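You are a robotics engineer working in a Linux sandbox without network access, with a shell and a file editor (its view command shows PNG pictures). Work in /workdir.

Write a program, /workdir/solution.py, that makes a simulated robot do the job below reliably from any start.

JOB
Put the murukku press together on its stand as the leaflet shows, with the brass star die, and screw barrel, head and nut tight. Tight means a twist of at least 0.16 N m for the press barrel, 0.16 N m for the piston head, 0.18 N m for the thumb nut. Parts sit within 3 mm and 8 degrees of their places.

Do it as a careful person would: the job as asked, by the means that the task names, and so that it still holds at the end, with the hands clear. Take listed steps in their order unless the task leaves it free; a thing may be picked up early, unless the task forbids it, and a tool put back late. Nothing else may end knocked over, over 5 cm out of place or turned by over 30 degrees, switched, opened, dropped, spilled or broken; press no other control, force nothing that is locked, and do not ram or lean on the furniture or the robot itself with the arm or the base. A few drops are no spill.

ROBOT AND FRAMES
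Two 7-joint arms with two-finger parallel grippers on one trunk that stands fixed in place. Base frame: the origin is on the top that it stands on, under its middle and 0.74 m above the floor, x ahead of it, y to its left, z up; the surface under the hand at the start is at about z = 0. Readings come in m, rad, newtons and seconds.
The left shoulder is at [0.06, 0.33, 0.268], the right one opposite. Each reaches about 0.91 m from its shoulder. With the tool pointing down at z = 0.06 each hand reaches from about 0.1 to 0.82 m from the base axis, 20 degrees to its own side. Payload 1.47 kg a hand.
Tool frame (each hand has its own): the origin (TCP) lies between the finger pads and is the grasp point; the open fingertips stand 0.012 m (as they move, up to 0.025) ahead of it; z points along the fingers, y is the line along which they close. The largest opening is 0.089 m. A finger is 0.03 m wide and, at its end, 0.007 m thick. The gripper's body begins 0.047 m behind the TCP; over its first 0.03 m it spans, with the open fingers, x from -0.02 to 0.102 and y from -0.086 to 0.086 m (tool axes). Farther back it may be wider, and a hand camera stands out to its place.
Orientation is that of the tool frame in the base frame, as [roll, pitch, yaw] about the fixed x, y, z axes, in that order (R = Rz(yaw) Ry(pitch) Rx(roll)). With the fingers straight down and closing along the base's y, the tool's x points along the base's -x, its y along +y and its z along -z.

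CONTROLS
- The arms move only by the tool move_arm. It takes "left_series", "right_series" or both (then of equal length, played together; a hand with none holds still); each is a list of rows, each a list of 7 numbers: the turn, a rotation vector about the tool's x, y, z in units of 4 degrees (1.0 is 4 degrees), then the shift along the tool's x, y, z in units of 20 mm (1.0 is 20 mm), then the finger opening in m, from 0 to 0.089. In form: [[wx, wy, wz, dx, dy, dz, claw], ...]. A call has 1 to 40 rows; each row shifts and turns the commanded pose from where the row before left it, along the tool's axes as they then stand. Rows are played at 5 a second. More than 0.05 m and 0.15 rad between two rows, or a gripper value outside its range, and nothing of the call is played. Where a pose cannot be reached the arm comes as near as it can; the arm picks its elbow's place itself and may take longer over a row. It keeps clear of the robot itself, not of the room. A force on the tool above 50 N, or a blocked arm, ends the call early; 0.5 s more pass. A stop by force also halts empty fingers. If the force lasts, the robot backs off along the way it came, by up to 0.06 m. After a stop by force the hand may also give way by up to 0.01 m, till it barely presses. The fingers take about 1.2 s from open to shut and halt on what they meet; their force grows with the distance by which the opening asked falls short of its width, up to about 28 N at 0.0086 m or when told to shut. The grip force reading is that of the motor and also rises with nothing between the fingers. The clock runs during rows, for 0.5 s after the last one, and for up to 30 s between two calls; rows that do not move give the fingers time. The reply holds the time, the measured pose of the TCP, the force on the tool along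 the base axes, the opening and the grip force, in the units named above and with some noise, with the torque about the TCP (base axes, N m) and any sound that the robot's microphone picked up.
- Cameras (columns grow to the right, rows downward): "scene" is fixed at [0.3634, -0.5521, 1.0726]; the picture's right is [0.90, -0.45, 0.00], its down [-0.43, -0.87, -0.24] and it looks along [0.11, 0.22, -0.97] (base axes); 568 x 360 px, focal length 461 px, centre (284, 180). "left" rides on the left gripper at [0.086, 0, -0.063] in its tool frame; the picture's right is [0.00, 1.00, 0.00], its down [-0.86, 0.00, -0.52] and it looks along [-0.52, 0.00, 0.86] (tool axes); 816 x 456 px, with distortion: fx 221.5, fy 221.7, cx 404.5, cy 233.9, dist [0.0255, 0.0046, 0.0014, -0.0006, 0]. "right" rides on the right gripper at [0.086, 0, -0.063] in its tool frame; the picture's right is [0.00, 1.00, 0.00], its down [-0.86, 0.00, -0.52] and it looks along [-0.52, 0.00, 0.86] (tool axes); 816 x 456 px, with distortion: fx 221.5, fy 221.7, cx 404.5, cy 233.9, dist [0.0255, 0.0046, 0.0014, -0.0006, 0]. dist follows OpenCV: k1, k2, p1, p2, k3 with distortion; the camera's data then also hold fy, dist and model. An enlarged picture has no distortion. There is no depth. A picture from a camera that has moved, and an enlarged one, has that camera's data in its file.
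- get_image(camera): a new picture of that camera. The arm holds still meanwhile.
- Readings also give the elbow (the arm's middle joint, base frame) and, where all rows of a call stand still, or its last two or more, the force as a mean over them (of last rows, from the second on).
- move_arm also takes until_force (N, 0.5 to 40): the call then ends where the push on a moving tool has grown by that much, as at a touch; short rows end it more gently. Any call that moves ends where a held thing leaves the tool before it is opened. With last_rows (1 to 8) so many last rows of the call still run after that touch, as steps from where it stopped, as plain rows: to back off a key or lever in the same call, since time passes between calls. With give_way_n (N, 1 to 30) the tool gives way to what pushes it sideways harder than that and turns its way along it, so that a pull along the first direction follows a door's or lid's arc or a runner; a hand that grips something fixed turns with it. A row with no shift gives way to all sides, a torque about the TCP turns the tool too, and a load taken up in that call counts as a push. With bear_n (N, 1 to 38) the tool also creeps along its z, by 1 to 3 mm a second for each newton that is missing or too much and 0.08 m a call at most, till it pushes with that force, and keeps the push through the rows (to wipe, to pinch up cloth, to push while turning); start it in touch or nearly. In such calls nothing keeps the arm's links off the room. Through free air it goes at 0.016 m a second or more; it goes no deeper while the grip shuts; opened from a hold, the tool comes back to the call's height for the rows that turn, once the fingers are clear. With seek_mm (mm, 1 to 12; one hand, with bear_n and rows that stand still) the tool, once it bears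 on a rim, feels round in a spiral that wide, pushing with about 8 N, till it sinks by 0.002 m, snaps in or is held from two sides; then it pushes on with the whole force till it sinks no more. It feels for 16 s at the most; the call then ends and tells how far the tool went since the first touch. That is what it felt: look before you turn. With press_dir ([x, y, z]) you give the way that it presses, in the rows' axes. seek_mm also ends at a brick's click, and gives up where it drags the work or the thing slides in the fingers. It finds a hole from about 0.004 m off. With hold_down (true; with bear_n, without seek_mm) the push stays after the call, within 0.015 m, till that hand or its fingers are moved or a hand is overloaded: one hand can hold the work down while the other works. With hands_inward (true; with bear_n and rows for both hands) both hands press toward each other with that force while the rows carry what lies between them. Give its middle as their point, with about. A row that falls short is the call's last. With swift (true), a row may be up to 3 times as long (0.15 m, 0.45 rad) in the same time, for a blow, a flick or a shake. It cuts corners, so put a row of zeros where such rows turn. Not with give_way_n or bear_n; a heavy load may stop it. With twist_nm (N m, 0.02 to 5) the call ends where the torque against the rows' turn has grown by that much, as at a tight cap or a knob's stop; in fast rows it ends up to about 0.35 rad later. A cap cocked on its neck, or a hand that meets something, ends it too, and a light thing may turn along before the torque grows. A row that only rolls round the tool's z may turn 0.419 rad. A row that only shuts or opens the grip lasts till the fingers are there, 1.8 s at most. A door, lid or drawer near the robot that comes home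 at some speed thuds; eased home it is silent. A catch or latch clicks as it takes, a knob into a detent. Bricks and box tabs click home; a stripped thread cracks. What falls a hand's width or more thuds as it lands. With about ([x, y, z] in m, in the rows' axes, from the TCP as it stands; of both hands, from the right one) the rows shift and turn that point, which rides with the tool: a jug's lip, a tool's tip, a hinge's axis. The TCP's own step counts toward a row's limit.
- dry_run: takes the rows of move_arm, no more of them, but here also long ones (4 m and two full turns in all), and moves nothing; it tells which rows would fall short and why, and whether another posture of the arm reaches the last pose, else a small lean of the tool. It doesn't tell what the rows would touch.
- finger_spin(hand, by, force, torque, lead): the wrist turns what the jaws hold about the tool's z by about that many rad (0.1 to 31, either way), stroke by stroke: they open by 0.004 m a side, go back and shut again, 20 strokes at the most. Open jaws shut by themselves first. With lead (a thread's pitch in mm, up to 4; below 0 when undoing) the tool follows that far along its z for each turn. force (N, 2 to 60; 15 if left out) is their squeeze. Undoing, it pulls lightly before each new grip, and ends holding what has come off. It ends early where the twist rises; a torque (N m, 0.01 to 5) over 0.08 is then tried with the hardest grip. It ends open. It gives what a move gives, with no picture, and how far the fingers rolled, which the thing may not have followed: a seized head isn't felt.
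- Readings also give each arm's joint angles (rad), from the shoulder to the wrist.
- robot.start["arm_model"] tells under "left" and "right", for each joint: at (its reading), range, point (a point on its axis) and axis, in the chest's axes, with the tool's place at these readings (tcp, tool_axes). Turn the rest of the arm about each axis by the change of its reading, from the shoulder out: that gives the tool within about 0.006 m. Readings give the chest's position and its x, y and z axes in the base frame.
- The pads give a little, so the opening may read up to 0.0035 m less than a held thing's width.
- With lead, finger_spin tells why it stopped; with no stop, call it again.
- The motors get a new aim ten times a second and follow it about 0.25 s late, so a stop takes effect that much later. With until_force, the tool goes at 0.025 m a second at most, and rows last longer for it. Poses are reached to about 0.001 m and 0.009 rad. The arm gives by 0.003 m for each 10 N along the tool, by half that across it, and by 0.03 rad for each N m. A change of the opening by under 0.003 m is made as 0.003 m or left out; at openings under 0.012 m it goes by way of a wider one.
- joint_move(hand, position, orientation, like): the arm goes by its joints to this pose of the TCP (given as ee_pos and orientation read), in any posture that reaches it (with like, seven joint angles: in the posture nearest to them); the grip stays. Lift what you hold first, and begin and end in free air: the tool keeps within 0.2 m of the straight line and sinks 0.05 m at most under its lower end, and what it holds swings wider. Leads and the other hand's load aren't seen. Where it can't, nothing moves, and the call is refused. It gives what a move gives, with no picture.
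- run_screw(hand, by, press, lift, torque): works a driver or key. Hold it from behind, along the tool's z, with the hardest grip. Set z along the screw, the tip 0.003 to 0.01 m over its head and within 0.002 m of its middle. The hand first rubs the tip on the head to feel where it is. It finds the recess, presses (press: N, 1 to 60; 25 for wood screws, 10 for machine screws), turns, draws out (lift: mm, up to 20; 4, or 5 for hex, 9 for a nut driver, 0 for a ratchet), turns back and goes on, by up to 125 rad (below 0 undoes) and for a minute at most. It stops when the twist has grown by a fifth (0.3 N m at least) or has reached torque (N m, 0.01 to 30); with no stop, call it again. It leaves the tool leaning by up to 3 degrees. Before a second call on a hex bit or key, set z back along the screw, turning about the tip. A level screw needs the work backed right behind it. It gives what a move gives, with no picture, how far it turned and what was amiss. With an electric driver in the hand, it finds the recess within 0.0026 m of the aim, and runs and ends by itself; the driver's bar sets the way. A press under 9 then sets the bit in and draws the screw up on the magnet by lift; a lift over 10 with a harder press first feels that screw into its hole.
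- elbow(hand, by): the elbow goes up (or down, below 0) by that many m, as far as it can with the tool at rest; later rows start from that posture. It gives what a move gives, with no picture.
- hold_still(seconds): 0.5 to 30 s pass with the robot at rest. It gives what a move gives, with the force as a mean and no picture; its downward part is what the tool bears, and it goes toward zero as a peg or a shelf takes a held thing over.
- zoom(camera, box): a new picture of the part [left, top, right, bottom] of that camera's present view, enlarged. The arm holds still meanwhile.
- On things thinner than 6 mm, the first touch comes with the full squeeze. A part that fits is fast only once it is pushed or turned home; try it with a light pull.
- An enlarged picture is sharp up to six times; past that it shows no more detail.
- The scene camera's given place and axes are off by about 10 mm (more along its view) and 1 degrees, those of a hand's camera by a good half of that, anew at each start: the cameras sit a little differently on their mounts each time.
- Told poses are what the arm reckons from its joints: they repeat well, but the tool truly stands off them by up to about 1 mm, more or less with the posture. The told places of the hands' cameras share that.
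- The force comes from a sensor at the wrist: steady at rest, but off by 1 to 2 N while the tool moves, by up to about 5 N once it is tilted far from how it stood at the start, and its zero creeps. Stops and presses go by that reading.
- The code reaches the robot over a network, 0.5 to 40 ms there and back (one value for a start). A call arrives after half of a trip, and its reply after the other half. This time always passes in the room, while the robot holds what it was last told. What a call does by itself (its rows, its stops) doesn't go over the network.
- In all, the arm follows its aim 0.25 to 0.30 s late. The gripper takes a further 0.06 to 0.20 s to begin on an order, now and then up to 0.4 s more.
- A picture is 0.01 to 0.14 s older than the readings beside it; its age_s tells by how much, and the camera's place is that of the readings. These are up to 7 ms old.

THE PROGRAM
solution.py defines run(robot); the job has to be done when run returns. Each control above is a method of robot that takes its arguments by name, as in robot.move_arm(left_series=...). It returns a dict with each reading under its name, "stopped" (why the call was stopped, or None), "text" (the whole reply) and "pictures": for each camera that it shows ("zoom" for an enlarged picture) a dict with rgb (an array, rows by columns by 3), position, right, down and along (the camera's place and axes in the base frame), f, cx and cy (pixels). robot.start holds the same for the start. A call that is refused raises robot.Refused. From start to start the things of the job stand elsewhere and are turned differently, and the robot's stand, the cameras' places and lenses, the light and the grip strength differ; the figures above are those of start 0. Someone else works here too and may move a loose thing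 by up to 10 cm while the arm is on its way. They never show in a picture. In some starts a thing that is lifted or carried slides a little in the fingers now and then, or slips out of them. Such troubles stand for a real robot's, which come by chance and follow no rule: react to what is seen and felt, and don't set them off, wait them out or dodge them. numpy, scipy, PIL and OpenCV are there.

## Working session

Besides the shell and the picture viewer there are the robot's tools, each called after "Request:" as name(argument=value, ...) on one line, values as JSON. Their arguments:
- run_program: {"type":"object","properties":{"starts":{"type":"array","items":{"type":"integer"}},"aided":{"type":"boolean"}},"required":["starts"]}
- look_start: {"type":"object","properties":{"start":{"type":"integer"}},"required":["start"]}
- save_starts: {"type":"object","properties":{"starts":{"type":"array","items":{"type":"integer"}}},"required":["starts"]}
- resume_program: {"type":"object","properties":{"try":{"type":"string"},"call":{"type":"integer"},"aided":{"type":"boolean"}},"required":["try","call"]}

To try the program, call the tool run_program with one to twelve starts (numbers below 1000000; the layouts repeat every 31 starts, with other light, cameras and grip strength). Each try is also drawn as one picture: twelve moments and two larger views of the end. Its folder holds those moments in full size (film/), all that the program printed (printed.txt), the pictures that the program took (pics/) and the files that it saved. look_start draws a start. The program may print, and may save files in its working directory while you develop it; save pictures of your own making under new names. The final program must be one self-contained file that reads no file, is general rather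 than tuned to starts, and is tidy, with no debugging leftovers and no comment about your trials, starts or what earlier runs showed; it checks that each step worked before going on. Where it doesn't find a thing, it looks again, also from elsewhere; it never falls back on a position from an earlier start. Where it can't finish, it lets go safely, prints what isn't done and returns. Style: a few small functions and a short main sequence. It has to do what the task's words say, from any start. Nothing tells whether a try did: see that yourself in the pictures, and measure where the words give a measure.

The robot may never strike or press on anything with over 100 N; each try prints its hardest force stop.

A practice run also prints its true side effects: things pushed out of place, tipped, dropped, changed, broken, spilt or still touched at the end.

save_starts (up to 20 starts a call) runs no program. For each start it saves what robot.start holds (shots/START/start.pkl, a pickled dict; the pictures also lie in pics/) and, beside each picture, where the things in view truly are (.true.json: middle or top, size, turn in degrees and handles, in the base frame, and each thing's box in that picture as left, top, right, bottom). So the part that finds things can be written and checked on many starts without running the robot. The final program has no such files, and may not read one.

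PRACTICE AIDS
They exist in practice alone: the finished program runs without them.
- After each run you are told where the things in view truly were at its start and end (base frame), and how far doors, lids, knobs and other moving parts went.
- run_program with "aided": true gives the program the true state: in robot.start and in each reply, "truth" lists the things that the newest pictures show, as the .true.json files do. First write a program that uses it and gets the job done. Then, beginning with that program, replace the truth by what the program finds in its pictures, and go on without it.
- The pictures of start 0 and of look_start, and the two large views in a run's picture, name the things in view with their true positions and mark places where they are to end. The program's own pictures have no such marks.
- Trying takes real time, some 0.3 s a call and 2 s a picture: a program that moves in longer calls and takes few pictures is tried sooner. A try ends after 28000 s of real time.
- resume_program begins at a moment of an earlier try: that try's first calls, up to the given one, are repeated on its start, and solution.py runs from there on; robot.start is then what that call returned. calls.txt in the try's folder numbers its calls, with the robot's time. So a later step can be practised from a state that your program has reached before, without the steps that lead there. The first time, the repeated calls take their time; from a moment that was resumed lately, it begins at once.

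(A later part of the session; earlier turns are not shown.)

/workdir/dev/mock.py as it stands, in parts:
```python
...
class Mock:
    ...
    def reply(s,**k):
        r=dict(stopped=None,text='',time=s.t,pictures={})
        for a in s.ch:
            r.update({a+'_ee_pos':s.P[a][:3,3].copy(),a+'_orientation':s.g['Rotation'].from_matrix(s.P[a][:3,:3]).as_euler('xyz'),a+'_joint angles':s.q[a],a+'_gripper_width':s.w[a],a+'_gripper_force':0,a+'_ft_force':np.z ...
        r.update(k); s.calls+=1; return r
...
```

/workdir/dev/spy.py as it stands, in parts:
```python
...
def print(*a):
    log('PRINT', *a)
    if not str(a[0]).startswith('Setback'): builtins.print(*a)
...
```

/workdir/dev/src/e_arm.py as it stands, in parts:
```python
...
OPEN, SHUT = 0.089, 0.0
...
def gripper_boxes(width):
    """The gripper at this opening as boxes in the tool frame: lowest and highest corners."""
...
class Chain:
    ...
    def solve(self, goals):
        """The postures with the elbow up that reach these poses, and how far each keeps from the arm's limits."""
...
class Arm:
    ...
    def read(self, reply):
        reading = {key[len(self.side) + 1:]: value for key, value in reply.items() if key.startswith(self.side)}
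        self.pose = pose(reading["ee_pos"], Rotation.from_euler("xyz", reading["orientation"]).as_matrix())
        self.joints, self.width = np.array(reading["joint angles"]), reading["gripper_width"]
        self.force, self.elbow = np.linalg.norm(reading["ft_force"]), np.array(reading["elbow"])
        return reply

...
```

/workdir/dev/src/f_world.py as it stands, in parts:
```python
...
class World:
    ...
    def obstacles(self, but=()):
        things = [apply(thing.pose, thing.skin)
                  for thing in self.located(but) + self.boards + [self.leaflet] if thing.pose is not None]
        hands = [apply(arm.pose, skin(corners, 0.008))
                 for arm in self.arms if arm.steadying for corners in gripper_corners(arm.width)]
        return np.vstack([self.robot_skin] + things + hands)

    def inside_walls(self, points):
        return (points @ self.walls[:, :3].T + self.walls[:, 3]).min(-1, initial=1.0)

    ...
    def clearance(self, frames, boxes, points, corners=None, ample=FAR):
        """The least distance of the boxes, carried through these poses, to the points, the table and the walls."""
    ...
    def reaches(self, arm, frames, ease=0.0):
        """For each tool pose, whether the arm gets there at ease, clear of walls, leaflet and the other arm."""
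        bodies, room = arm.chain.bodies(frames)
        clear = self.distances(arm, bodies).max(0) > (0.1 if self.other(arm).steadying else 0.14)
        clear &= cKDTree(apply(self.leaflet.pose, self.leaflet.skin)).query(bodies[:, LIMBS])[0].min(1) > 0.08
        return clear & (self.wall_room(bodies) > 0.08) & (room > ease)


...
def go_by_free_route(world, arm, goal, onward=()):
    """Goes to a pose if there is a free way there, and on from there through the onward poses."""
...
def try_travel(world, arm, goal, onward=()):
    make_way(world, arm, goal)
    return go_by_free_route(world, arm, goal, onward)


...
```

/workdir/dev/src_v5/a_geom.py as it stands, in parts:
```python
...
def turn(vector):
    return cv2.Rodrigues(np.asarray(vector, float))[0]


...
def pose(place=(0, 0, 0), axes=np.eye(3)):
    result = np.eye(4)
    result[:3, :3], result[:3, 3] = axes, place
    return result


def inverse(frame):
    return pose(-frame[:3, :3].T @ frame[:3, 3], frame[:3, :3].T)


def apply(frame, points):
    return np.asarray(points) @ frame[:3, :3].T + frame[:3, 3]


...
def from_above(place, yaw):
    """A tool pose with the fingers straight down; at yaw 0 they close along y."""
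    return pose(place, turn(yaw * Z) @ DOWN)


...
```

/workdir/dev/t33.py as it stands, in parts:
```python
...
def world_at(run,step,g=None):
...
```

```bash
cd /workdir/dev; cat > t54.py <<'E'
"""random trips post -> pose -> post on the mock"""
from t33 import *
for rn in sys.argv[1:]:
    g,w,r=world_at(rn,0); globals().update(g)
    arm=min(w.arms,key=lambda a:w.inside_walls(a.chain.shoulder)); L=inverse(w.leaflet.pose); rng=np.random.default_rng(0)
    for a in w.arms:
        r.P[a.side]=a.posts[0]; r.q[a.side]=a.chain.solve(a.posts[0][None])[0][0]; a.read(r.reply()); a.aim=a.pose
    out=''
    for k in range(30):
        while True:
            place=apply(w.leaflet.pose,(rng.uniform(-.6,.6),rng.uniform(-.5,-.1),rng.uniform(.13,.27))); f=from_above(place,rng.uniform(0,6.3))
            if rng.uniform()<.4: f=f@pose(axes=turn(rng.uniform(-1,1)*Y))
            if np.linalg.norm((place-arm.chain.shoulder)[:2])<0.5 and w.reaches(arm,[f])[0] and w.clearance([f],gripper_boxes(OPEN),w.obstacles())>0.02: break
        ok=try_travel(w,arm,f); out+='T' if ok else 'F'
        if ok and k%2:
            b=[go_by_free_route(w,arm,p) for p in arm.posts[:1]]; out+='b' if b[0] else ('x' if any(go_by_free_route(w,arm,p) for p in arm.posts[1:]) else 'X')
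    print(rn,out,flush=True)
E
export OMP_NUM_THREADS=1 OPENBLAS_NUM_THREADS=1; R="039_start57 038_start50 039_start63 040_start82 039_start55 039_start70"; (SRC=src_v5 python t54.py $R > /tmp/o1.txt 2>&1) & python t54.py $R > /tmp/o2.txt 2>&1; wait; cat /tmp/o1.txt /tmp/o2.txt | cut -c1-200
```

```text
039_start57 TTbTTbTTbTTbTTbTTbTTbTTbTTbTTbTTbTTbTTbTTbTTb
038_start50 TTbTTbTTbTTbTTbTTbTTbTTbTTbTTbTTbTTbTTbTTbTTb
039_start63 TTbTTbTTbTTbTTbTTbTTbTTbTTbTTbTTbTTbTTbTTbTTb
040_start82 TTbTTbTTbTTbTTbTTbTTbTTbTTbTTbTTbTTbTTbTTbTTb
039_start55 TTbTTbTTbTTbTTbTTbTTbTTbTTbTTbTTbTTbTTbTTbTTb
039_start70 TTbTTbTTbTTbTTbTTbTTbTTbTTbTTbTTbTTbTTbTTbTTb
039_start57 TTbTTbTTbTTbTTbTTbTTbTTbTTbTTbTTbTTbTTbTTbTTb
038_start50 TTbTTbTTbTTbTTbTTbTTbTTbTTbTTbTTbTTbTTbTTbTTb
039_start63 TTbTTbTTbTTbTTbTTbTTbTTbTTbTTbTTbTTbTTbTTbTTb
040_start82 TTbTTbTTbTTbTTbTTbTTbTTbTTbTTbTTbTTbTTbTTbTTb
039_start55 TTbTTbTTbTTbTTbTTbTTbTTbTTbTTbTTbTTbTTbTTbTTb
039_start70 TTbTTbTTbTTbTTbTTbTTbTTbTTbTTbTTbTTbTTbTTbTTb
```

```bash
cd /workdir; ls; ls dev dev/src; wc -l dev/src/*.py; cat dev/build.py
```

```text
dev
pics
runs
shots
solution.py
start0
dev:
a.png
b.png
base0.py
build.py
dr.sh
ed.py
kin0.py
lg.sh
m0.png
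m0.txt
m1.png
m1.txt
m2.png
m3.png
mock.py
mont.py
o.png
pairs_barrel.pkl
pairs_head.pkl
pairs_nut.pkl
pairs_ring.pkl
pairs_stardie.pkl
pairs_washer.pkl
rw.py
sm.sh
spy.py
src
src_v1
src_v2
src_v3
src_v4
src_v5
strips.pkl
t1.py
t10.py
t11.py
t12.py
t13.py
t14.py
t15.py
t16.py
t2.py
t20.py
t21.py
t22.py
t23.py
t24.py
t25.py
t26.py
t27.py
t28.py
t29.py
t3.py
t30.py
t31.py
t32.py
t33.py
t34.py
t35.py
t36.py
t37.py
t38.py
t39.py
t4.py
t40.py
t41.py
t42.py
t43.py
t44.py
t45.py
t46.py
t47.py
t48.py
t49.py
t5.py
t50.py
t51.py
t52.py
t53.py
t54.py
t6.py
t7.py
t8.py
t9.py
tab.py
tab.txt
tab2.py
util.py
x0.py
x1.py
x10.py
x11.py
x2.py
x3.py
x4.py
x5.py
x6.py
x7.py
x8.py
x9.py

dev/src:
a_geom.py
b_parts.py
c_view.py
d_fit.py
e_arm.py
f_world.py
g_find.py
h_look.py
i_grasp.py
j_build.py
k_main.py
   131 dev/src/a_geom.py
    76 dev/src/b_parts.py
    98 dev/src/c_view.py
   141 dev/src/d_fit.py
   233 dev/src/e_arm.py
   201 dev/src/f_world.py
   199 dev/src/g_find.py
   232 dev/src/h_look.py
   272 dev/src/i_grasp.py
   438 dev/src/j_build.py
    67 dev/src/k_main.py
  2088 total
import sys,glob,os
# usage: build.py letters [extra files...]
letters=sys.argv[1]
out=''.join(open(f).read() for f in sorted(glob.glob('/workdir/dev/src/*.py')) if letters=='all' or os.path.basename(f)[0] in letters)
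for f in sys.argv[2:]: out+=open('/workdir/dev/'+f).read()
compile(out,'solution.py','exec')
open('/workdir/solution.py','w').write(out); print(len(out.split('\n')),'lines')
```

```bash
cd /workdir; cat dev/src/a_geom.py dev/src/b_parts.py dev/src/c_view.py
```

```text
"""Puts the murukku press together: ring, star die, barrel, piston head, crank, washer, thumb nut."""
import contextlib
import functools
import heapq
import itertools
import math

import cv2
import numpy as np
from scipy import linalg, ndimage
from scipy.spatial import ConvexHull, cKDTree
from scipy.spatial.transform import Rotation

MM = 0.001
X, Y, Z = np.eye(3)
DOWN = np.diag([-1.0, 1.0, -1.0])


class Trouble(Exception):
    """A step did not work out."""


class NoRoom(Trouble):
    """A hand cannot get to where it is needed."""


# ---------------------------------------------------------------- geometry

def unit(v):
    return np.asarray(v, float) / np.linalg.norm(v)


def turn(vector):
    return cv2.Rodrigues(np.asarray(vector, float))[0]


def turn_vector(matrix):
    return Rotation.from_matrix(matrix).as_rotvec()


def swing(a, b):
    """The shortest turn that takes the direction a to b."""
    axis = np.cross(a, b)
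    if np.linalg.norm(axis) < 1e-9:
        return np.eye(3) if np.dot(a, b) > 0 else turn(math.pi * unit(np.cross(a, [0.6, 0.48, 0.64])))
    return turn(unit(axis) * math.atan2(np.linalg.norm(axis), np.dot(a, b)))


def level(angle):
    return np.array([math.cos(angle), math.sin(angle), 0.0])


def bearing(v):
    return math.atan2(v[1], v[0])


def wrap(angle, period=2 * math.pi):
    return (angle + period / 2) % period - period / 2


def pose(place=(0, 0, 0), axes=np.eye(3)):
    result = np.eye(4)
    result[:3, :3], result[:3, 3] = axes, place
    return result


def inverse(frame):
    return pose(-frame[:3, :3].T @ frame[:3, 3], frame[:3, :3].T)


def apply(frame, points):
    return np.asarray(points) @ frame[:3, :3].T + frame[:3, 3]


def shifted(frame, shift):
    return pose(frame[:3, 3] + shift, frame[:3, :3])


def from_above(place, yaw):
    """A tool pose with the fingers straight down; at yaw 0 they close along y."""
    return pose(place, turn(yaw * Z) @ DOWN)


def tilt_of(frame):
    return math.degrees(math.acos(np.clip(frame[2, 2], -1, 1)))


def gap(a, b):
    return float(np.linalg.norm(a[:3, 3] - b[:3, 3]))


def box(x, y, z):
    return np.array(list(itertools.product(x, y, z)), float)


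def lathe(*profile, x=0.0):
    """The corners of a convex body of revolution; the profile is (radius, height) in mm."""
    angles = np.linspace(0, 2 * math.pi, 48, endpoint=False)
    return MM * np.vstack([np.c_[x + r * np.cos(angles), r * np.sin(angles), np.full(48, z)] for r, z in profile])


def in_polygon(points, polygon):
    """How far points lie inside a convex polygon whose corners run counter-clockwise."""
    edges = np.roll(polygon, -1, 0) - polygon
    inward = np.c_[-edges[:, 1], edges[:, 0]] / (np.linalg.norm(edges, axis=1)[:, None] + 1e-12)
    return (points @ inward.T - (polygon * inward).sum(1)).min(1)


def hull_order(points):
    return cv2.convexHull(points.astype(np.float32), returnPoints=False)[:, 0]


def ramp(value, low, high):
    return np.clip((value - low) / (high - low), 0, 1)


def skin(corners, spacing):
    """Points scattered over the surface of a convex body."""
    faces = corners[ConvexHull(corners).simplices]
    areas = np.linalg.norm(np.cross(faces[:, 1] - faces[:, 0], faces[:, 2] - faces[:, 0]), axis=1) / 2
    chance, count = np.random.default_rng(0), int(areas.sum() / spacing ** 2)
    chosen = faces[chance.choice(len(faces), count, p=areas / areas.sum())]
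    return np.vstack([corners, (chance.dirichlet(np.ones(3), count)[..., None] * chosen).sum(1)])


def box_distance(points, boxes):
    """The least distance from any of the points to any of the boxes; below 0 inside."""
    places, (low, high) = np.ascontiguousarray(points.T, np.float32)[:, None], np.float32(boxes.transpose(1, 2, 0))[..., None]
    beyond = np.maximum(low - places, places - high)
    depth = beyond.max(0).min(initial=1.0)
    return float(depth if depth < 0 else (np.maximum(beyond, 0) ** 2).sum(0).min(initial=1.0) ** 0.5)


# ---------------------------------------------------------------- the things

class Thing:
    """Convex pieces, each with its colour, round an upright z axis that starts at the foot.

    A waist is a round stretch to take it by: its x, its z, its width, and how far the fingertips go past it, in mm.
    A flat is the same for a stretch that is taken by its upper and lower face.
    The rests are the angles about x, in degrees, at which it can lie. A two-way thing is the same upside down.
    """

    def __init__(self, name, pieces, waists=(), rests=(0,), hole=(), flats=(), two_way=False, spacing=3.5 * MM):
        self.name, self.pieces, self.rests, self.hole, self.two_way = name, pieces, rests, hole, two_way
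        self.waists, self.flats = MM * np.array(waists), MM * np.array(flats)
        self.colours = [colour for colour in ("brass", "wood") if colour in dict(pieces)] or [pieces[0][0]]
        self.corners = np.vstack([points for _, points in pieces])
        self.skin = np.vstack([skin(points, spacing) for _, points in pieces])
        self.middle = (self.corners.min(0) + self.corners.max(0)) / 2
        self.radius = np.linalg.norm(self.corners - self.middle, axis=1).max()
        self.height = self.corners[:, 2].max()
        self.thin, self.tall = self.height < 5 * MM, self.height > 0.05
        self.pose, self.lost_at, self.mirages, self.turns, self.grazed = None, None, [], 0.0, 0

    @property
    def centre(self):
        return apply(self.pose, self.middle)

    @property
    def top(self):
        return apply(self.pose, self.corners)[:, 2].max()

    def flipped(self):
        return self.pose @ pose(self.height * Z, turn(math.pi * X))

    def on_edge(self, frame):
        return bool(self.thin and abs(frame[2, 2]) < 0.3)

    def like_poses(self):
        return [self.pose, self.flipped()] if self.two_way else [self.pose]

    def lose(self):
        self.lost_at, self.pose = self.centre, None


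def make_things():
    disc = lathe((24.5, 0), (24.5, 2.4))
    lever = MM * np.vstack([box([0], (-7, 7), (0.5, 4.2)), box([66], (-8.5, 8.5), (0.5, 4.2))])
    things = [
        Thing("stand", [("wood", lathe((58, 16), (58, 19.6), (57.3, 21.3), (55.6, 22))),
                        ("shade", lathe((58, 0), (58, 16)))]),
        Thing("barrel", [("brass", lathe((24.5, 0), (24.5, 95)))], [(0, z, 50, 9) for z in (78, 47, 17)], (0, 90)),
        Thing("ring", [("brass", lathe((29, 0), (29, 16)))], [(0, 11, 58, 4)], (0, 90, 180),
              [lathe((18, 0)), lathe((18, 3)), lathe((25.5, 16))]),
        Thing("head", [("brass", lathe((20, 0), (21.8, 2), (21.8, 6))), ("brass", lathe((8, 6), (8, 13))),
                       ("steel", lathe((6, 13), (6, 102))), ("brass", lathe((29, 71.5), (29, 87))),
                       ("brass", lathe((10, 87), (9, 97))), ("steel", lathe((8, 102), (8, 107))),
                       ("steel", MM * box((-4, 4), (-4, 4), (107, 118))), ("steel", lathe((3, 118), (3, 131)))],
              [(0, 79.5, 58, 8)], (0, 84, 120)),
        Thing("star die", [("brass", disc)], [(0, 1.2, 49, 4.7)], (0, 90), two_way=True),
        Thing("crank", [("brass", lathe((10.5, 0), (10.5, 12))), ("brass", lever),
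                        ("wood", lathe((8, 4.2), (10, 30), (9.5, 40), (7, 46), x=63))],
              [(0, 7.5, 21, 5), (63, 31, 20, 9)], (0, 35, -35, 90, -90), flats=[(0, 6, 12, 5), (32, 2.3, 3.7, 5)]),
        Thing("nut", [("brass", lathe((8, 0), (8, 4.5))), ("brass", lathe((14, 4.5), (14, 14)))],
              [(0, 9.5, 28, 5)], (0, 50, 90, 180)),
        Thing("copper die", [("wood", disc)]),
        Thing("steel die", [("dull steel", disc)]),
        Thing("washer", [("steel", lathe((11, 2.6), (11, 3))), ("shade", lathe((11, 0), (11, 2.6)))],
              [(0, 1.5, 22, 4.5)], (0, 90), two_way=True),
    ]
    return {thing.name: thing for thing in things}


LEVELS = (0.0, 0.012, 0.021)
BOARDS = [MM * box((-half, half), (-100, 100), (0, 12)) for half in (125, 110)]
LEAFLET = MM * np.vstack([box((-210, 210), (-97, 97), [0]), box((-210, 210), (43, 97), [265])])

# ---------------------------------------------------------------- pictures

def logs(rgb):
    return np.log(cv2.GaussianBlur(rgb.astype(np.float32), (0, 0), 0.8) + 6)


def standing_out(image, size):
    """How far the spots that are smaller than this size rise above the ground round them."""
    small = cv2.resize(np.float32(image), None, fx=min(1, 21 / size), fy=min(1, 21 / size), interpolation=cv2.INTER_AREA)
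    ground = cv2.morphologyEx(small, cv2.MORPH_OPEN, cv2.getStructuringElement(cv2.MORPH_ELLIPSE, (21, 21)))
    return np.maximum(image - cv2.resize(cv2.dilate(ground, None), image.shape[::-1]), 0)


class Eye:
    """What is learnt about a camera: its mounting error, and the tint that the bluish table has in it."""

    def __init__(self, picture):
        self.error, self.calibrated = np.eye(4), False
        pixels = logs(picture["rgb"]).reshape(-1, 3)
        lit = pixels[pixels[:, 1] > np.percentile(pixels[:, 1], 70) - 0.5]
        warmth = lit[:, 0] - lit[:, 2]
        self.tint = np.median((lit - lit[:, 1:2])[warmth < np.percentile(warmth, 30)], 0)


class View:
    """An undistorted picture with its camera, sorted by colours."""

    def __init__(self, picture, eye, hiding=()):
        axes = Rotation.from_matrix(np.c_[picture["right"], picture["down"], picture["along"]]).as_matrix()
        self.told, self.eye = pose(picture["position"], axes), eye
        self.f, self.middle = picture["f"], np.array([picture["cx"], picture["cy"]]) - 0.5
        rgb = np.ascontiguousarray(picture["rgb"])
        self.seen = np.ones(rgb.shape[:2], np.uint8)
        if "dist" in picture:
            lens = np.array([[self.f, 0, self.middle[0]], [0, picture["fy"], self.middle[1]], [0, 0, 1]])
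            plain = np.array([[self.f, 0, self.middle[0]], [0, self.f, self.middle[1]], [0, 0, 1]])
            rgb, white = (cv2.undistort(image, lens, np.array(picture["dist"]), None, plain)
                          for image in (rgb, 255 * self.seen))
            self.seen = (white == 255).astype(np.uint8)
        self.rgb, self.maps = rgb, {}
        self.seen[[0, -1]] = self.seen[:, [0, -1]] = 0
        for corners in hiding:
            self.paint(self.seen, corners, 0)

    @property
    def camera(self):
        return self.told @ self.eye.error

    def project(self, points):
        local = apply(inverse(self.camera), points)
        depth = np.maximum(local[..., 2], 0.004)
        return self.middle + self.f * local[..., :2] / depth[..., None], depth

    def paint(self, image, corners, value):
        pixels = np.clip(self.project(corners)[0], -2e4, 2e4)
        cv2.fillConvexPoly(image, np.int32(np.round(pixels[hull_order(pixels)])), value)

    def likeness(self, name):
        """For each pixel how much it looks like that stuff, from 0 to 1; steel is grey on a plain ground."""
        plain = logs(self.rgb)
        r, g, b = np.moveaxis(plain - self.eye.tint, -1, 0)
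        light = g - np.percentile(g, 70)
        if name == "brass":
            glare = ramp(np.exp(plain[..., :2].min(-1)), 238, 254)
            return np.maximum(ramp(g - b, 0.2, 0.5) * ramp(2 * g - r - b, 0.02, 0.22), glare)
        if name == "wood":
            return ramp(r - g, 0.18, 0.43) * ramp(r + b - 2 * g, -0.25, -0.05)
        if name == "table":
            return ramp(b - r, -0.2, -0.08) * ramp(light, -0.9, -0.5)
        if name == "paper":
            return ramp(r - b, 0.08, 0.2) * ramp(b - r, -0.6, -0.45) * ramp(light, -0.7, -0.3)
        if name == "board":
            return ramp(-light, 0.3, 0.7) * ramp(b - r, -0.5, -0.3)
        size = {"steel": 0.04, "dull steel": 0.09}[name] * self.f / self.camera[2, 3]
        return ramp(standing_out(g, size) + 3 * standing_out(r - b, size), 0.18, 0.68) * ramp(b - r, -0.65, -0.45)

    def colour(self, name):
        """The likeness, with NaN where the view is blocked and along the picture's border."""
        if name not in self.maps:
            self.maps[name] = np.where(self.seen, self.likeness(name), np.nan).astype(np.float32)
        return self.maps[name]

    def sample(self, name, pixels):
        return ndimage.map_coordinates(self.colour(name), np.moveaxis(pixels[..., ::-1], -1, 0), order=1, cval=np.nan)

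    def covers(self, point):
        pixel, depth = self.project(point)
        return depth > 0.03 and (0 < pixel).all() and (pixel < self.seen.shape[::-1]).all()

    def shows(self, name, points):
        """The likeness at the nearest pixel to each point."""
        local = points.astype(np.float32) @ np.float32(self.camera[:3, :3]) - np.float32(self.camera[:3, 3] @ self.camera[:3, :3])
        scale = self.f / np.maximum(local[..., 2], 1e-4)
        image = self.colour(name)
        u, v = (np.clip(local[..., axis] * scale + np.float32(self.middle[axis] + 0.5), 0, size - 1).astype(np.intp)
                for axis, size in enumerate(image.shape[::-1]))
        return image[v, u]
```

```bash
cd /workdir; cat dev/src/d_fit.py dev/src/e_arm.py
```

```text
# ---------------------------------------------------------------- fitting outlines to pictures

def trace(view, corners, spacing):
    """Points along the outline of a convex piece: in space, in the picture, their outward normals, the polygon."""
    pixels, depth = view.project(corners)
    order = hull_order(pixels)
    polygon, ahead = pixels[order], np.roll(order, -1)
    edges = pixels[ahead] - polygon
    lengths = np.linalg.norm(edges, axis=1) + 1e-9
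    ends = np.cumsum(lengths)
    count = int(np.clip(ends[-1] * depth.mean() / view.f / spacing, 12, 150))
    along = (np.arange(count) + 0.5) * ends[-1] / count
    edge = np.searchsorted(ends, along)
    share = (1 - (ends[edge] - along) / lengths[edge])[:, None]
    points = corners[order[edge]] * (1 - share) + corners[ahead[edge]] * share
    normals = np.c_[edges[edge, 1], -edges[edge, 0]] / lengths[edge, None]
    return points, view.project(points)[0], normals, polygon


def outline(view, thing, frame, others=()):
    """The visible outline of a thing, piece by piece: colour, points, pixels, normals."""
    traced = [(colour, *trace(view, apply(frame, corners), 1.5 * MM)) for colour, corners in thing.pieces]
    margin = 1.0 * MM * view.f / view.project(frame[:3, 3])[1]
    covers = [polygon for *_, polygon in traced if not thing.thin] + list(others)
    result = []
    for colour, points, pixels, normals, own in traced:
        if colour in thing.colours:
            free = np.ones(len(points), bool)
            for polygon in covers:
                if polygon is not own:
                    free &= in_polygon(pixels, polygon) < -margin
            result.append((colour, points[free], pixels[free], normals[free]))
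    rims = [trace(view, apply(frame, corners), 1.5 * MM) for corners in thing.hole]
    for points, pixels, normals, own in rims:
        free = np.ones(len(points), bool)
        for *_, polygon in rims:
            free &= (polygon is own) | (in_polygon(pixels, polygon) > 0)
        for polygon in others:
            free &= in_polygon(pixels, polygon) < -margin
        result.append((thing.pieces[0][0], points[free], pixels[free], -normals[free]))
    return [piece for piece in result if len(piece[1])]


def find_edges(view, colour, pixels, normals, reach):
    """Where along each normal the colour ends, in pixels, and how clearly; NaN where that is hidden."""
    step = max(0.6, reach / 8)
    offsets = step * np.arange(-11, 12)
    profile = view.sample(colour, pixels[:, None] + offsets[:, None] * normals[:, None])
    hidden = np.isnan(profile[:, 8:15]).any(1)
    drop = np.nan_to_num(profile[:, :-1] - profile[:, 1:])
    where = (offsets[1:] + offsets[:-1]) / 2
    window = np.ones(5)
    strength = ndimage.convolve1d(drop, window, mode="constant")
    best = np.argmax(strength * np.exp(-0.5 * (where / (8 * step)) ** 2), 1)
    near = np.maximum(drop, 0) * (np.abs(np.arange(len(where)) - best[:, None]) <= 3)
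    found = (near * where).sum(1) / (near.sum(1) + 1e-6)
    return found, np.where(hidden, np.nan, np.clip(strength[np.arange(len(best)), best], 0, 1))


def edge_terms(view, thing, frame, others, reach):
    """Misses of the outline in m, their clearness, and their slopes for the thing's and the camera's motion."""
    camera, terms = view.camera, []
    for colour, points, pixels, normals in outline(view, thing, frame, others):
        local = apply(inverse(camera), points)
        scale = np.maximum(local[:, 2], 0.004) / view.f
        miss, clear = find_edges(view, colour, pixels, normals, reach / scale.mean())
        slope = np.c_[normals, -(normals * (pixels - view.middle) / view.f).sum(1)]
        world = slope @ camera[:3, :3].T
        terms.append(np.c_[miss * scale, clear, scale, world, np.cross(points - frame[:3, 3], world),
                           -slope, -np.cross(local, slope)])
    terms = np.vstack(terms) if terms else np.zeros((0, 15))
    return terms[~np.isnan(terms[:, 1])]


def silhouettes(view, things):
    polygons = []
    for thing in things:
        for _, corners in thing.pieces:
            pixels = view.project(apply(thing.pose, corners))[0]
            polygons.append(pixels[hull_order(pixels)])
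    return polygons


def nudge(frame, step):
    return pose(frame[:3, 3] + step[:3], turn(step[3:]) @ frame[:3, :3])


LOOSE = np.array([0.02, 0.02, 0.02, 0.5, 0.5, 0.5])
RESTING = np.array([0.02, 0.02, 1e-6, 1e-5, 1e-5, 0.5])
GRIPPED = np.array([0.005, 0.002, 0.005, 0.01, 0.15, 0.01])
COARSE_TO_FINE = MM * np.array([10, 8, 5, 3, 2, 1.5, 1.5])
DRIFT = 2 * MM


def solve_step(terms, slopes, reach, prior, moved):
    """A robust least-squares step that shrinks the misses, held back by the prior's spreads."""
    miss, clear, pixel = terms[:, 0], terms[:, 1], terms[:, 2]
    spread, step = np.maximum(reach / 3, pixel), np.zeros(len(prior))
    for _ in range(3):
        weight = clear ** 2 / (spread ** 2 + (miss - slopes @ step) ** 2) / 10
        step = np.linalg.solve(slopes.T * weight @ slopes + np.diag(prior ** -2.0),
                               slopes.T @ (weight * miss) - moved / prior ** 2)
    return step, float(np.mean((clear > 0.35) & (np.abs(miss - slopes @ step) < 1.0 * MM + pixel)))


def change(start, frame):
    return np.r_[frame[:3, 3] - start[:3, 3], turn_vector(frame[:3, :3] @ start[:3, :3].T)]


def fit(thing, start, views, freedom=LOOSE, reaches=COARSE_TO_FINE, others=(), axes=np.eye(3)):
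    """The pose near start at which the thing's outline matches the pictures, and the share of it that does.

    The freedom tells how far it may shift along the axes and turn about them. Each picture may be a little off.
    The share is NaN if too little of the outline is in sight.
    """
    frame, match, basis, drifts = start, 0.0, np.kron(np.eye(2), axes), np.zeros((len(views), 3))
    covers, prior = [silhouettes(view, others) for view in views], np.r_[freedom, np.full(drifts.size, DRIFT / 2)]
    for reach in reaches:
        shares = [edge_terms(view, thing, shifted(frame, drift), cover, reach)
                  for view, drift, cover in zip(views, drifts, covers)]
        if sum(map(len, shares)) < 24:
            return frame, math.nan
        terms, own = np.vstack(shares), linalg.block_diag(*(share[:, 3:6] for share in shares))
        moved = np.r_[change(start, frame) @ basis, drifts.ravel()]
        step, match = solve_step(terms, np.c_[terms[:, 3:9] @ basis, own], reach, prior, moved)
        frame, drifts = nudge(frame, basis @ step[:6]), drifts + step[6:].reshape(-1, 3)
    return frame, match * (1 - 0.6 * ramp(np.linalg.norm(drifts, axis=1).mean(), 0.7 * DRIFT, 2 * DRIFT))


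def fit_mounting(eye, stand, views, others):
    """Learns a camera's mounting error, and the stand's place, from pictures of the stand from many sides."""
    start, match = stand.pose, 0.0
    prior = np.r_[RESTING, [0.008] * 3, [0.015] * 3]
    for reach in np.r_[0.02, 0.02, COARSE_TO_FINE]:
        terms = np.vstack([edge_terms(view, stand, stand.pose, silhouettes(view, others), reach) for view in views])
        moved = np.r_[change(start, stand.pose), change(np.eye(4), eye.error)]
        step, match = solve_step(terms, terms[:, 3:], reach, prior, moved)
        stand.pose = nudge(stand.pose, step[:6])
        eye.error = eye.error @ pose(step[6:9], turn(step[9:]))
    return match


# ---------------------------------------------------------------- the arms

OPEN, SHUT = 0.089, 0.0
JOINT_MARGINS = np.array([0.3, 0.3, 0.3, 0.1, 0.3, 0.3, 0.3])
SHOULDER, ELBOW, WRIST, LIMBS = 0, 6, 11, slice(3, 12)


def finger_tip(width):
    """How far the fingertips stand ahead of the TCP at this opening."""
    return math.sqrt(0.055 ** 2 - (width / 2 - 0.009) ** 2) - 0.0298


@functools.cache
def gripper_boxes(width):
    """The gripper at this opening as boxes in the tool frame: lowest and highest corners."""
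    half, tip = width / 2, finger_tip(width)
    finger = [((-0.015, half, tip - 0.015), (0.015, half + 0.0075, tip)),
              ((-0.016, half, tip - 0.040), (0.016, half + 0.014, tip - 0.015)),
              ((-0.016, half, tip - 0.062), (0.016, half + 0.036, tip - 0.036))]
    mirrored = [((low[0], -high[1], low[2]), (high[0], -low[1], high[2])) for low, high in finger]
    body = [((-0.020, -half - 0.042, -0.095), (0.020, half + 0.042, -0.047)),
            ((-0.030, -0.058, -0.100), (0.030, 0.058, -0.060)),
            ((-0.042, -0.062, -0.170), (0.042, 0.062, -0.090)),
            ((0.068, -0.018, -0.100), (0.110, 0.018, -0.047)),
            ((0.035, -0.012, -0.135), (0.080, 0.012, -0.070)),
            ((-0.058, -0.022, -0.180), (-0.030, 0.022, -0.068)),
            ((-0.046, -0.046, -0.310), (0.046, 0.046, -0.170))]
    return np.array(finger + mirrored + body)


@functools.cache
def gripper_corners(width):
    return [box(*limits.T) for limits in gripper_boxes(width)]


class Chain:
    """The joints of one arm. Its methods take many postures or poses at once."""

    def __init__(self, model, chest):
        self.zero, self.limits = np.array(model["at"]), np.array(model["range"])
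        self.pivots = apply(chest, model["point"])
        self.axes = np.array([chest[:3, :3] @ unit(axis) for axis in model["axis"]])
        self.tool = chest @ pose(model["tcp"], Rotation.from_matrix(np.transpose(model["tool_axes"])).as_matrix())
        self.shoulder = self.pivots[0]

    def forward(self, joints):
        """The tool's poses, and the places and axes of the joints."""
        frames, pivots, axes = np.tile(np.eye(4), (len(joints), 1, 1)), [], []
        for pivot, axis, angles in zip(self.pivots, self.axes, (joints - self.zero).T):
            pivots.append(frames[:, :3, :3] @ pivot + frames[:, :3, 3])
            axes.append(frames[:, :3, :3] @ axis)
            step = np.tile(np.eye(4), (len(joints), 1, 1))
            step[:, :3, :3] = Rotation.from_rotvec(angles[:, None] * axis).as_matrix()
            step[:, :3, 3] = pivot - step[:, :3, :3] @ pivot
            frames = frames @ step
        return frames @ self.tool, np.stack(pivots, 1), np.stack(axes, 1)

    def solve(self, goals):
        """The postures with the elbow up that reach these poses, and how far each keeps from the arm's limits."""
        joints = np.tile([0.0, 0.3, 0.0, 1.3, 0.0, 1.0, 0.0], (len(goals), 1))
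        wrists = goals[:, :3, 3] - 0.27 * goals[:, :3, 2] - self.shoulder
        ahead = bearing(self.forward(joints[:1])[0][0, :3, 3] - self.shoulder)
        joints[:, 0] = np.sign(self.axes[0, 2]) * wrap(np.arctan2(wrists[:, 1], wrists[:, 0]) - ahead)
        frames, _, axes = self.forward(joints)
        twist = Rotation.from_matrix(goals[:, :3, :3] @ frames[:, :3, :3].transpose(0, 2, 1)).as_quat()
        joints[:, 6] = wrap(2 * np.arctan2((twist[:, :3] * axes[:, 6]).sum(1), twist[:, 3]))
        for _ in range(25):
            frames, pivots, axes = self.forward(joints)
            turns = Rotation.from_matrix(goals[:, :3, :3] @ frames[:, :3, :3].transpose(0, 2, 1)).as_rotvec()
            miss = np.c_[goals[:, :3, 3] - frames[:, :3, 3], 0.2 * turns]
            slopes = np.concatenate([np.cross(axes, frames[:, None, :3, 3] - pivots), 0.2 * axes], 2)
            weighted = slopes * np.array([1, 1, 0.2, 1, 0.5, 1, 1])[:, None]
            damped = slopes.transpose(0, 2, 1) @ weighted + 2e-4 * np.eye(6)
            step = (weighted @ np.linalg.solve(damped, miss[..., None]))[..., 0]
            joints += step / np.maximum(1, np.abs(step).max(1) / 0.4)[:, None]
        joints[:, 6] = wrap(joints[:, 6])
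        room = (np.minimum(joints - self.limits[:, 0], self.limits[:, 1] - joints) - JOINT_MARGINS).min(1)
        room = np.minimum(room, 20 * (0.635 - np.linalg.norm(pivots[:, 5] - self.shoulder, axis=1)))
        return joints, np.where(np.linalg.norm(miss, axis=1) < 1 * MM, room, -1.0)

    def bodies(self, goals):
        """For each tool pose, points along the upper arm, the forearm and the wrist, and the room left to the joints."""
        goals = np.array(goals)
        joints, room = self.solve(goals)
        pivots, hands = self.forward(joints)[1], goals[:, :3, 3] - 0.05 * goals[:, :3, 2]
        links = ((pivots[:, 1], pivots[:, 3]), (pivots[:, 3], pivots[:, 5]), (hands - 0.25 * goals[:, :3, 2], hands))
        return np.concatenate([np.linspace(*ends, 6, axis=1) for ends in links], 1), room


class Arm:
    """One arm with its gripper and camera. It tracks the commanded pose (aim), to which the rows add.

    Its posts are where it may wait while the other arm works; its load is the thing that it carries.
    """

    def __init__(self, robot, side):
        self.robot, self.side, self.lens = robot, side, robot.start["pictures"][side]
        chest = pose(robot.start["chest position"], np.transpose(robot.start["chest axes"]))
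        self.chain = Chain(robot.start["arm_model"][side], chest)
        self.read(robot.start)
        self.aim, self.claw, self.eye = self.pose, OPEN, Eye(self.lens)
        self.mount = inverse(self.pose) @ View(self.lens, self.eye).told
        self.load = self.grasp = None
        self.outward = bearing(self.pose[:3, 3] - self.chain.shoulder)
        self.posts, self.steadying = [], False

    def drawn_in(self, angle):
        """A pose high up and near the shoulder, this far round from where the hand stood at first."""
        place = self.chain.shoulder * (1, 1, 0) + 0.25 * level(self.outward + angle) + 0.55 * Z
        return from_above(place, self.outward + angle + math.pi)

    @property
    def waiting(self):
        return any(gap(self.pose, post) < 0.02 for post in self.posts)

    def read(self, reply):
        reading = {key[len(self.side) + 1:]: value for key, value in reply.items() if key.startswith(self.side)}
        self.pose = pose(reading["ee_pos"], Rotation.from_euler("xyz", reading["orientation"]).as_matrix())
        self.joints, self.width = np.array(reading["joint angles"]), reading["gripper_width"]
        self.force, self.elbow = np.linalg.norm(reading["ft_force"]), np.array(reading["elbow"])
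        return reply

    def rows(self, goals, stride=0.04, angle=0.13):
        rows, frame = [], self.aim
        for goal in goals:
            shift, spin = goal[:3, 3] - frame[:3, 3], turn_vector(frame[:3, :3].T @ goal[:3, :3])
            count = max(1, math.ceil(max(np.linalg.norm(shift) / stride, np.linalg.norm(spin) / angle)))
            for index in range(count):
                axes = frame[:3, :3] @ turn(spin * index / count)
                row = [*np.degrees(spin / count) / 4, *axes.T @ shift / count / 0.02, self.claw]
                rows.append([float(number) for number in row])
            frame = goal
        return rows

    def play(self, rows, **options):
        try:
            return self.read(self.robot.move_arm(**{self.side + "_series": rows}, **options))
        except self.robot.Refused as refusal:
            raise Trouble(f"the {self.side} arm refuses: {refusal}") from refusal

    def off(self, frame):
        """How far the tool is from a pose, counting a radian as 0.1 m."""
        miss = change(self.pose, frame)
        return np.linalg.norm(miss[:3]) + 0.1 * np.linalg.norm(miss[3:])

    def move(self, *goals, stride=0.04, **options):
        """Goes through the poses; tells why it was stopped, if it was."""
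        rows = self.rows(goals, stride)
        for first in range(0, len(rows), 40):
            stopped = self.play(rows[first:first + 40], **options)["stopped"]
            if stopped:
                self.aim = self.pose
                return stopped
        self.aim = goals[-1] if self.off(goals[-1]) < 3 * MM else self.pose
        return None

    def go(self, *goals, stride=0.04):
        """Goes through free air, and makes sure that it has arrived."""
        for _ in range(3):
            stopped = self.move(*goals, stride=stride)
            if stopped:
                raise Trouble(f"the {self.side} arm was stopped: {stopped}")
            miss = self.off(goals[-1])
            if miss < 2 * MM:
                return
            self.aim, goals = self.pose, goals[-1:]
            if self.force > 9:
                raise Trouble(f"the {self.side} arm has met something")
            if miss > 0.04:
                break
        if miss > 4 * MM:
            raise NoRoom(f"the {self.side} arm fell short")

    def lift_elbow(self):
        """Swings the elbow up as far as it goes, with the tool at rest."""
        with contextlib.suppress(self.robot.Refused):
            self.read(self.robot.elbow(hand=self.side, by=0.3))
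        self.aim, goal = self.pose, self.aim
        self.go(goal)

    def can_go(self, goals):
        rows = self.rows(goals, stride=0.3, angle=1.0)
        return "would fall short" not in self.robot.dry_run(**{self.side + "_series": rows})["text"]

    def roll(self, angle, step=0.41, wait=0, **options):
        """Turns about the tool's z, clockwise as seen from behind; tells whether a twist has stopped it."""
        count = math.ceil(abs(angle) / step)
        still = [0.0] * 6 + [self.claw]
        turning = [0.0, 0.0, math.degrees(angle / max(count, 1)) / 4, 0.0, 0.0, 0.0, self.claw]
        stopped = self.play(([still] * wait + [turning] * count)[:40], **options)["stopped"]
        self.aim = self.pose if options or stopped else self.aim @ pose(axes=turn(angle * Z))
        if stopped and "torque" not in stopped:
            raise Trouble(f"the {self.side} hand was stopped: {stopped}")
        return bool(stopped)

    def grip(self, claw):
        self.claw = float(np.clip(claw, SHUT, OPEN))
        self.play(self.rows([self.aim]))

    def shut_on(self, width):
        """Shuts the fingers; tells whether they hold something of this width."""
        self.grip(SHUT)
        return self.holds(width)

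    def holds(self, width):
        return max(width - 4.5 * MM, 0.5 * MM) < self.width < width + 2 * MM

    def feel(self, goal, force=4.0, stride=MM):
        """Creeps toward a pose; tells whether it has touched something."""
        stopped = self.move(goal, stride=stride, until_force=force)
        if stopped and "left the tool" in stopped:
            raise Trouble(f"the {self.side} hand has lost its load")
        return bool(stopped)

    def own_parts(self):
        return [apply(self.pose, 1.03 * corners) for corners in gripper_corners(self.width)[:7]]

    def look(self):
        return View(self.robot.get_image(camera=self.side)["pictures"][self.side], self.eye, self.own_parts())

    def zoom(self, place, radius, between_fingers=False):
        """An enlarged view of the ball of this radius round a place."""
        height, width = self.lens["rgb"].shape[:2]
        local = apply(inverse(self.pose @ self.mount @ self.eye.error), place)
        middle = np.array([self.lens["cx"], self.lens["cy"]]) + self.lens["f"] * local[:2] / local[2]
        half = np.clip(self.lens["f"] * radius * np.linalg.norm(local) / local[2] ** 2, height / 12, height / 2)
        half = half * np.array([width / height, 1])
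        middle = np.clip(middle, half, (width, height) - half)
        corners = [int(number) for number in (*(middle - half), *(middle + half))]
        picture = self.robot.zoom(camera=self.side, box=corners)["pictures"]["zoom"]
        return View(picture, self.eye, () if between_fingers else self.own_parts())
```

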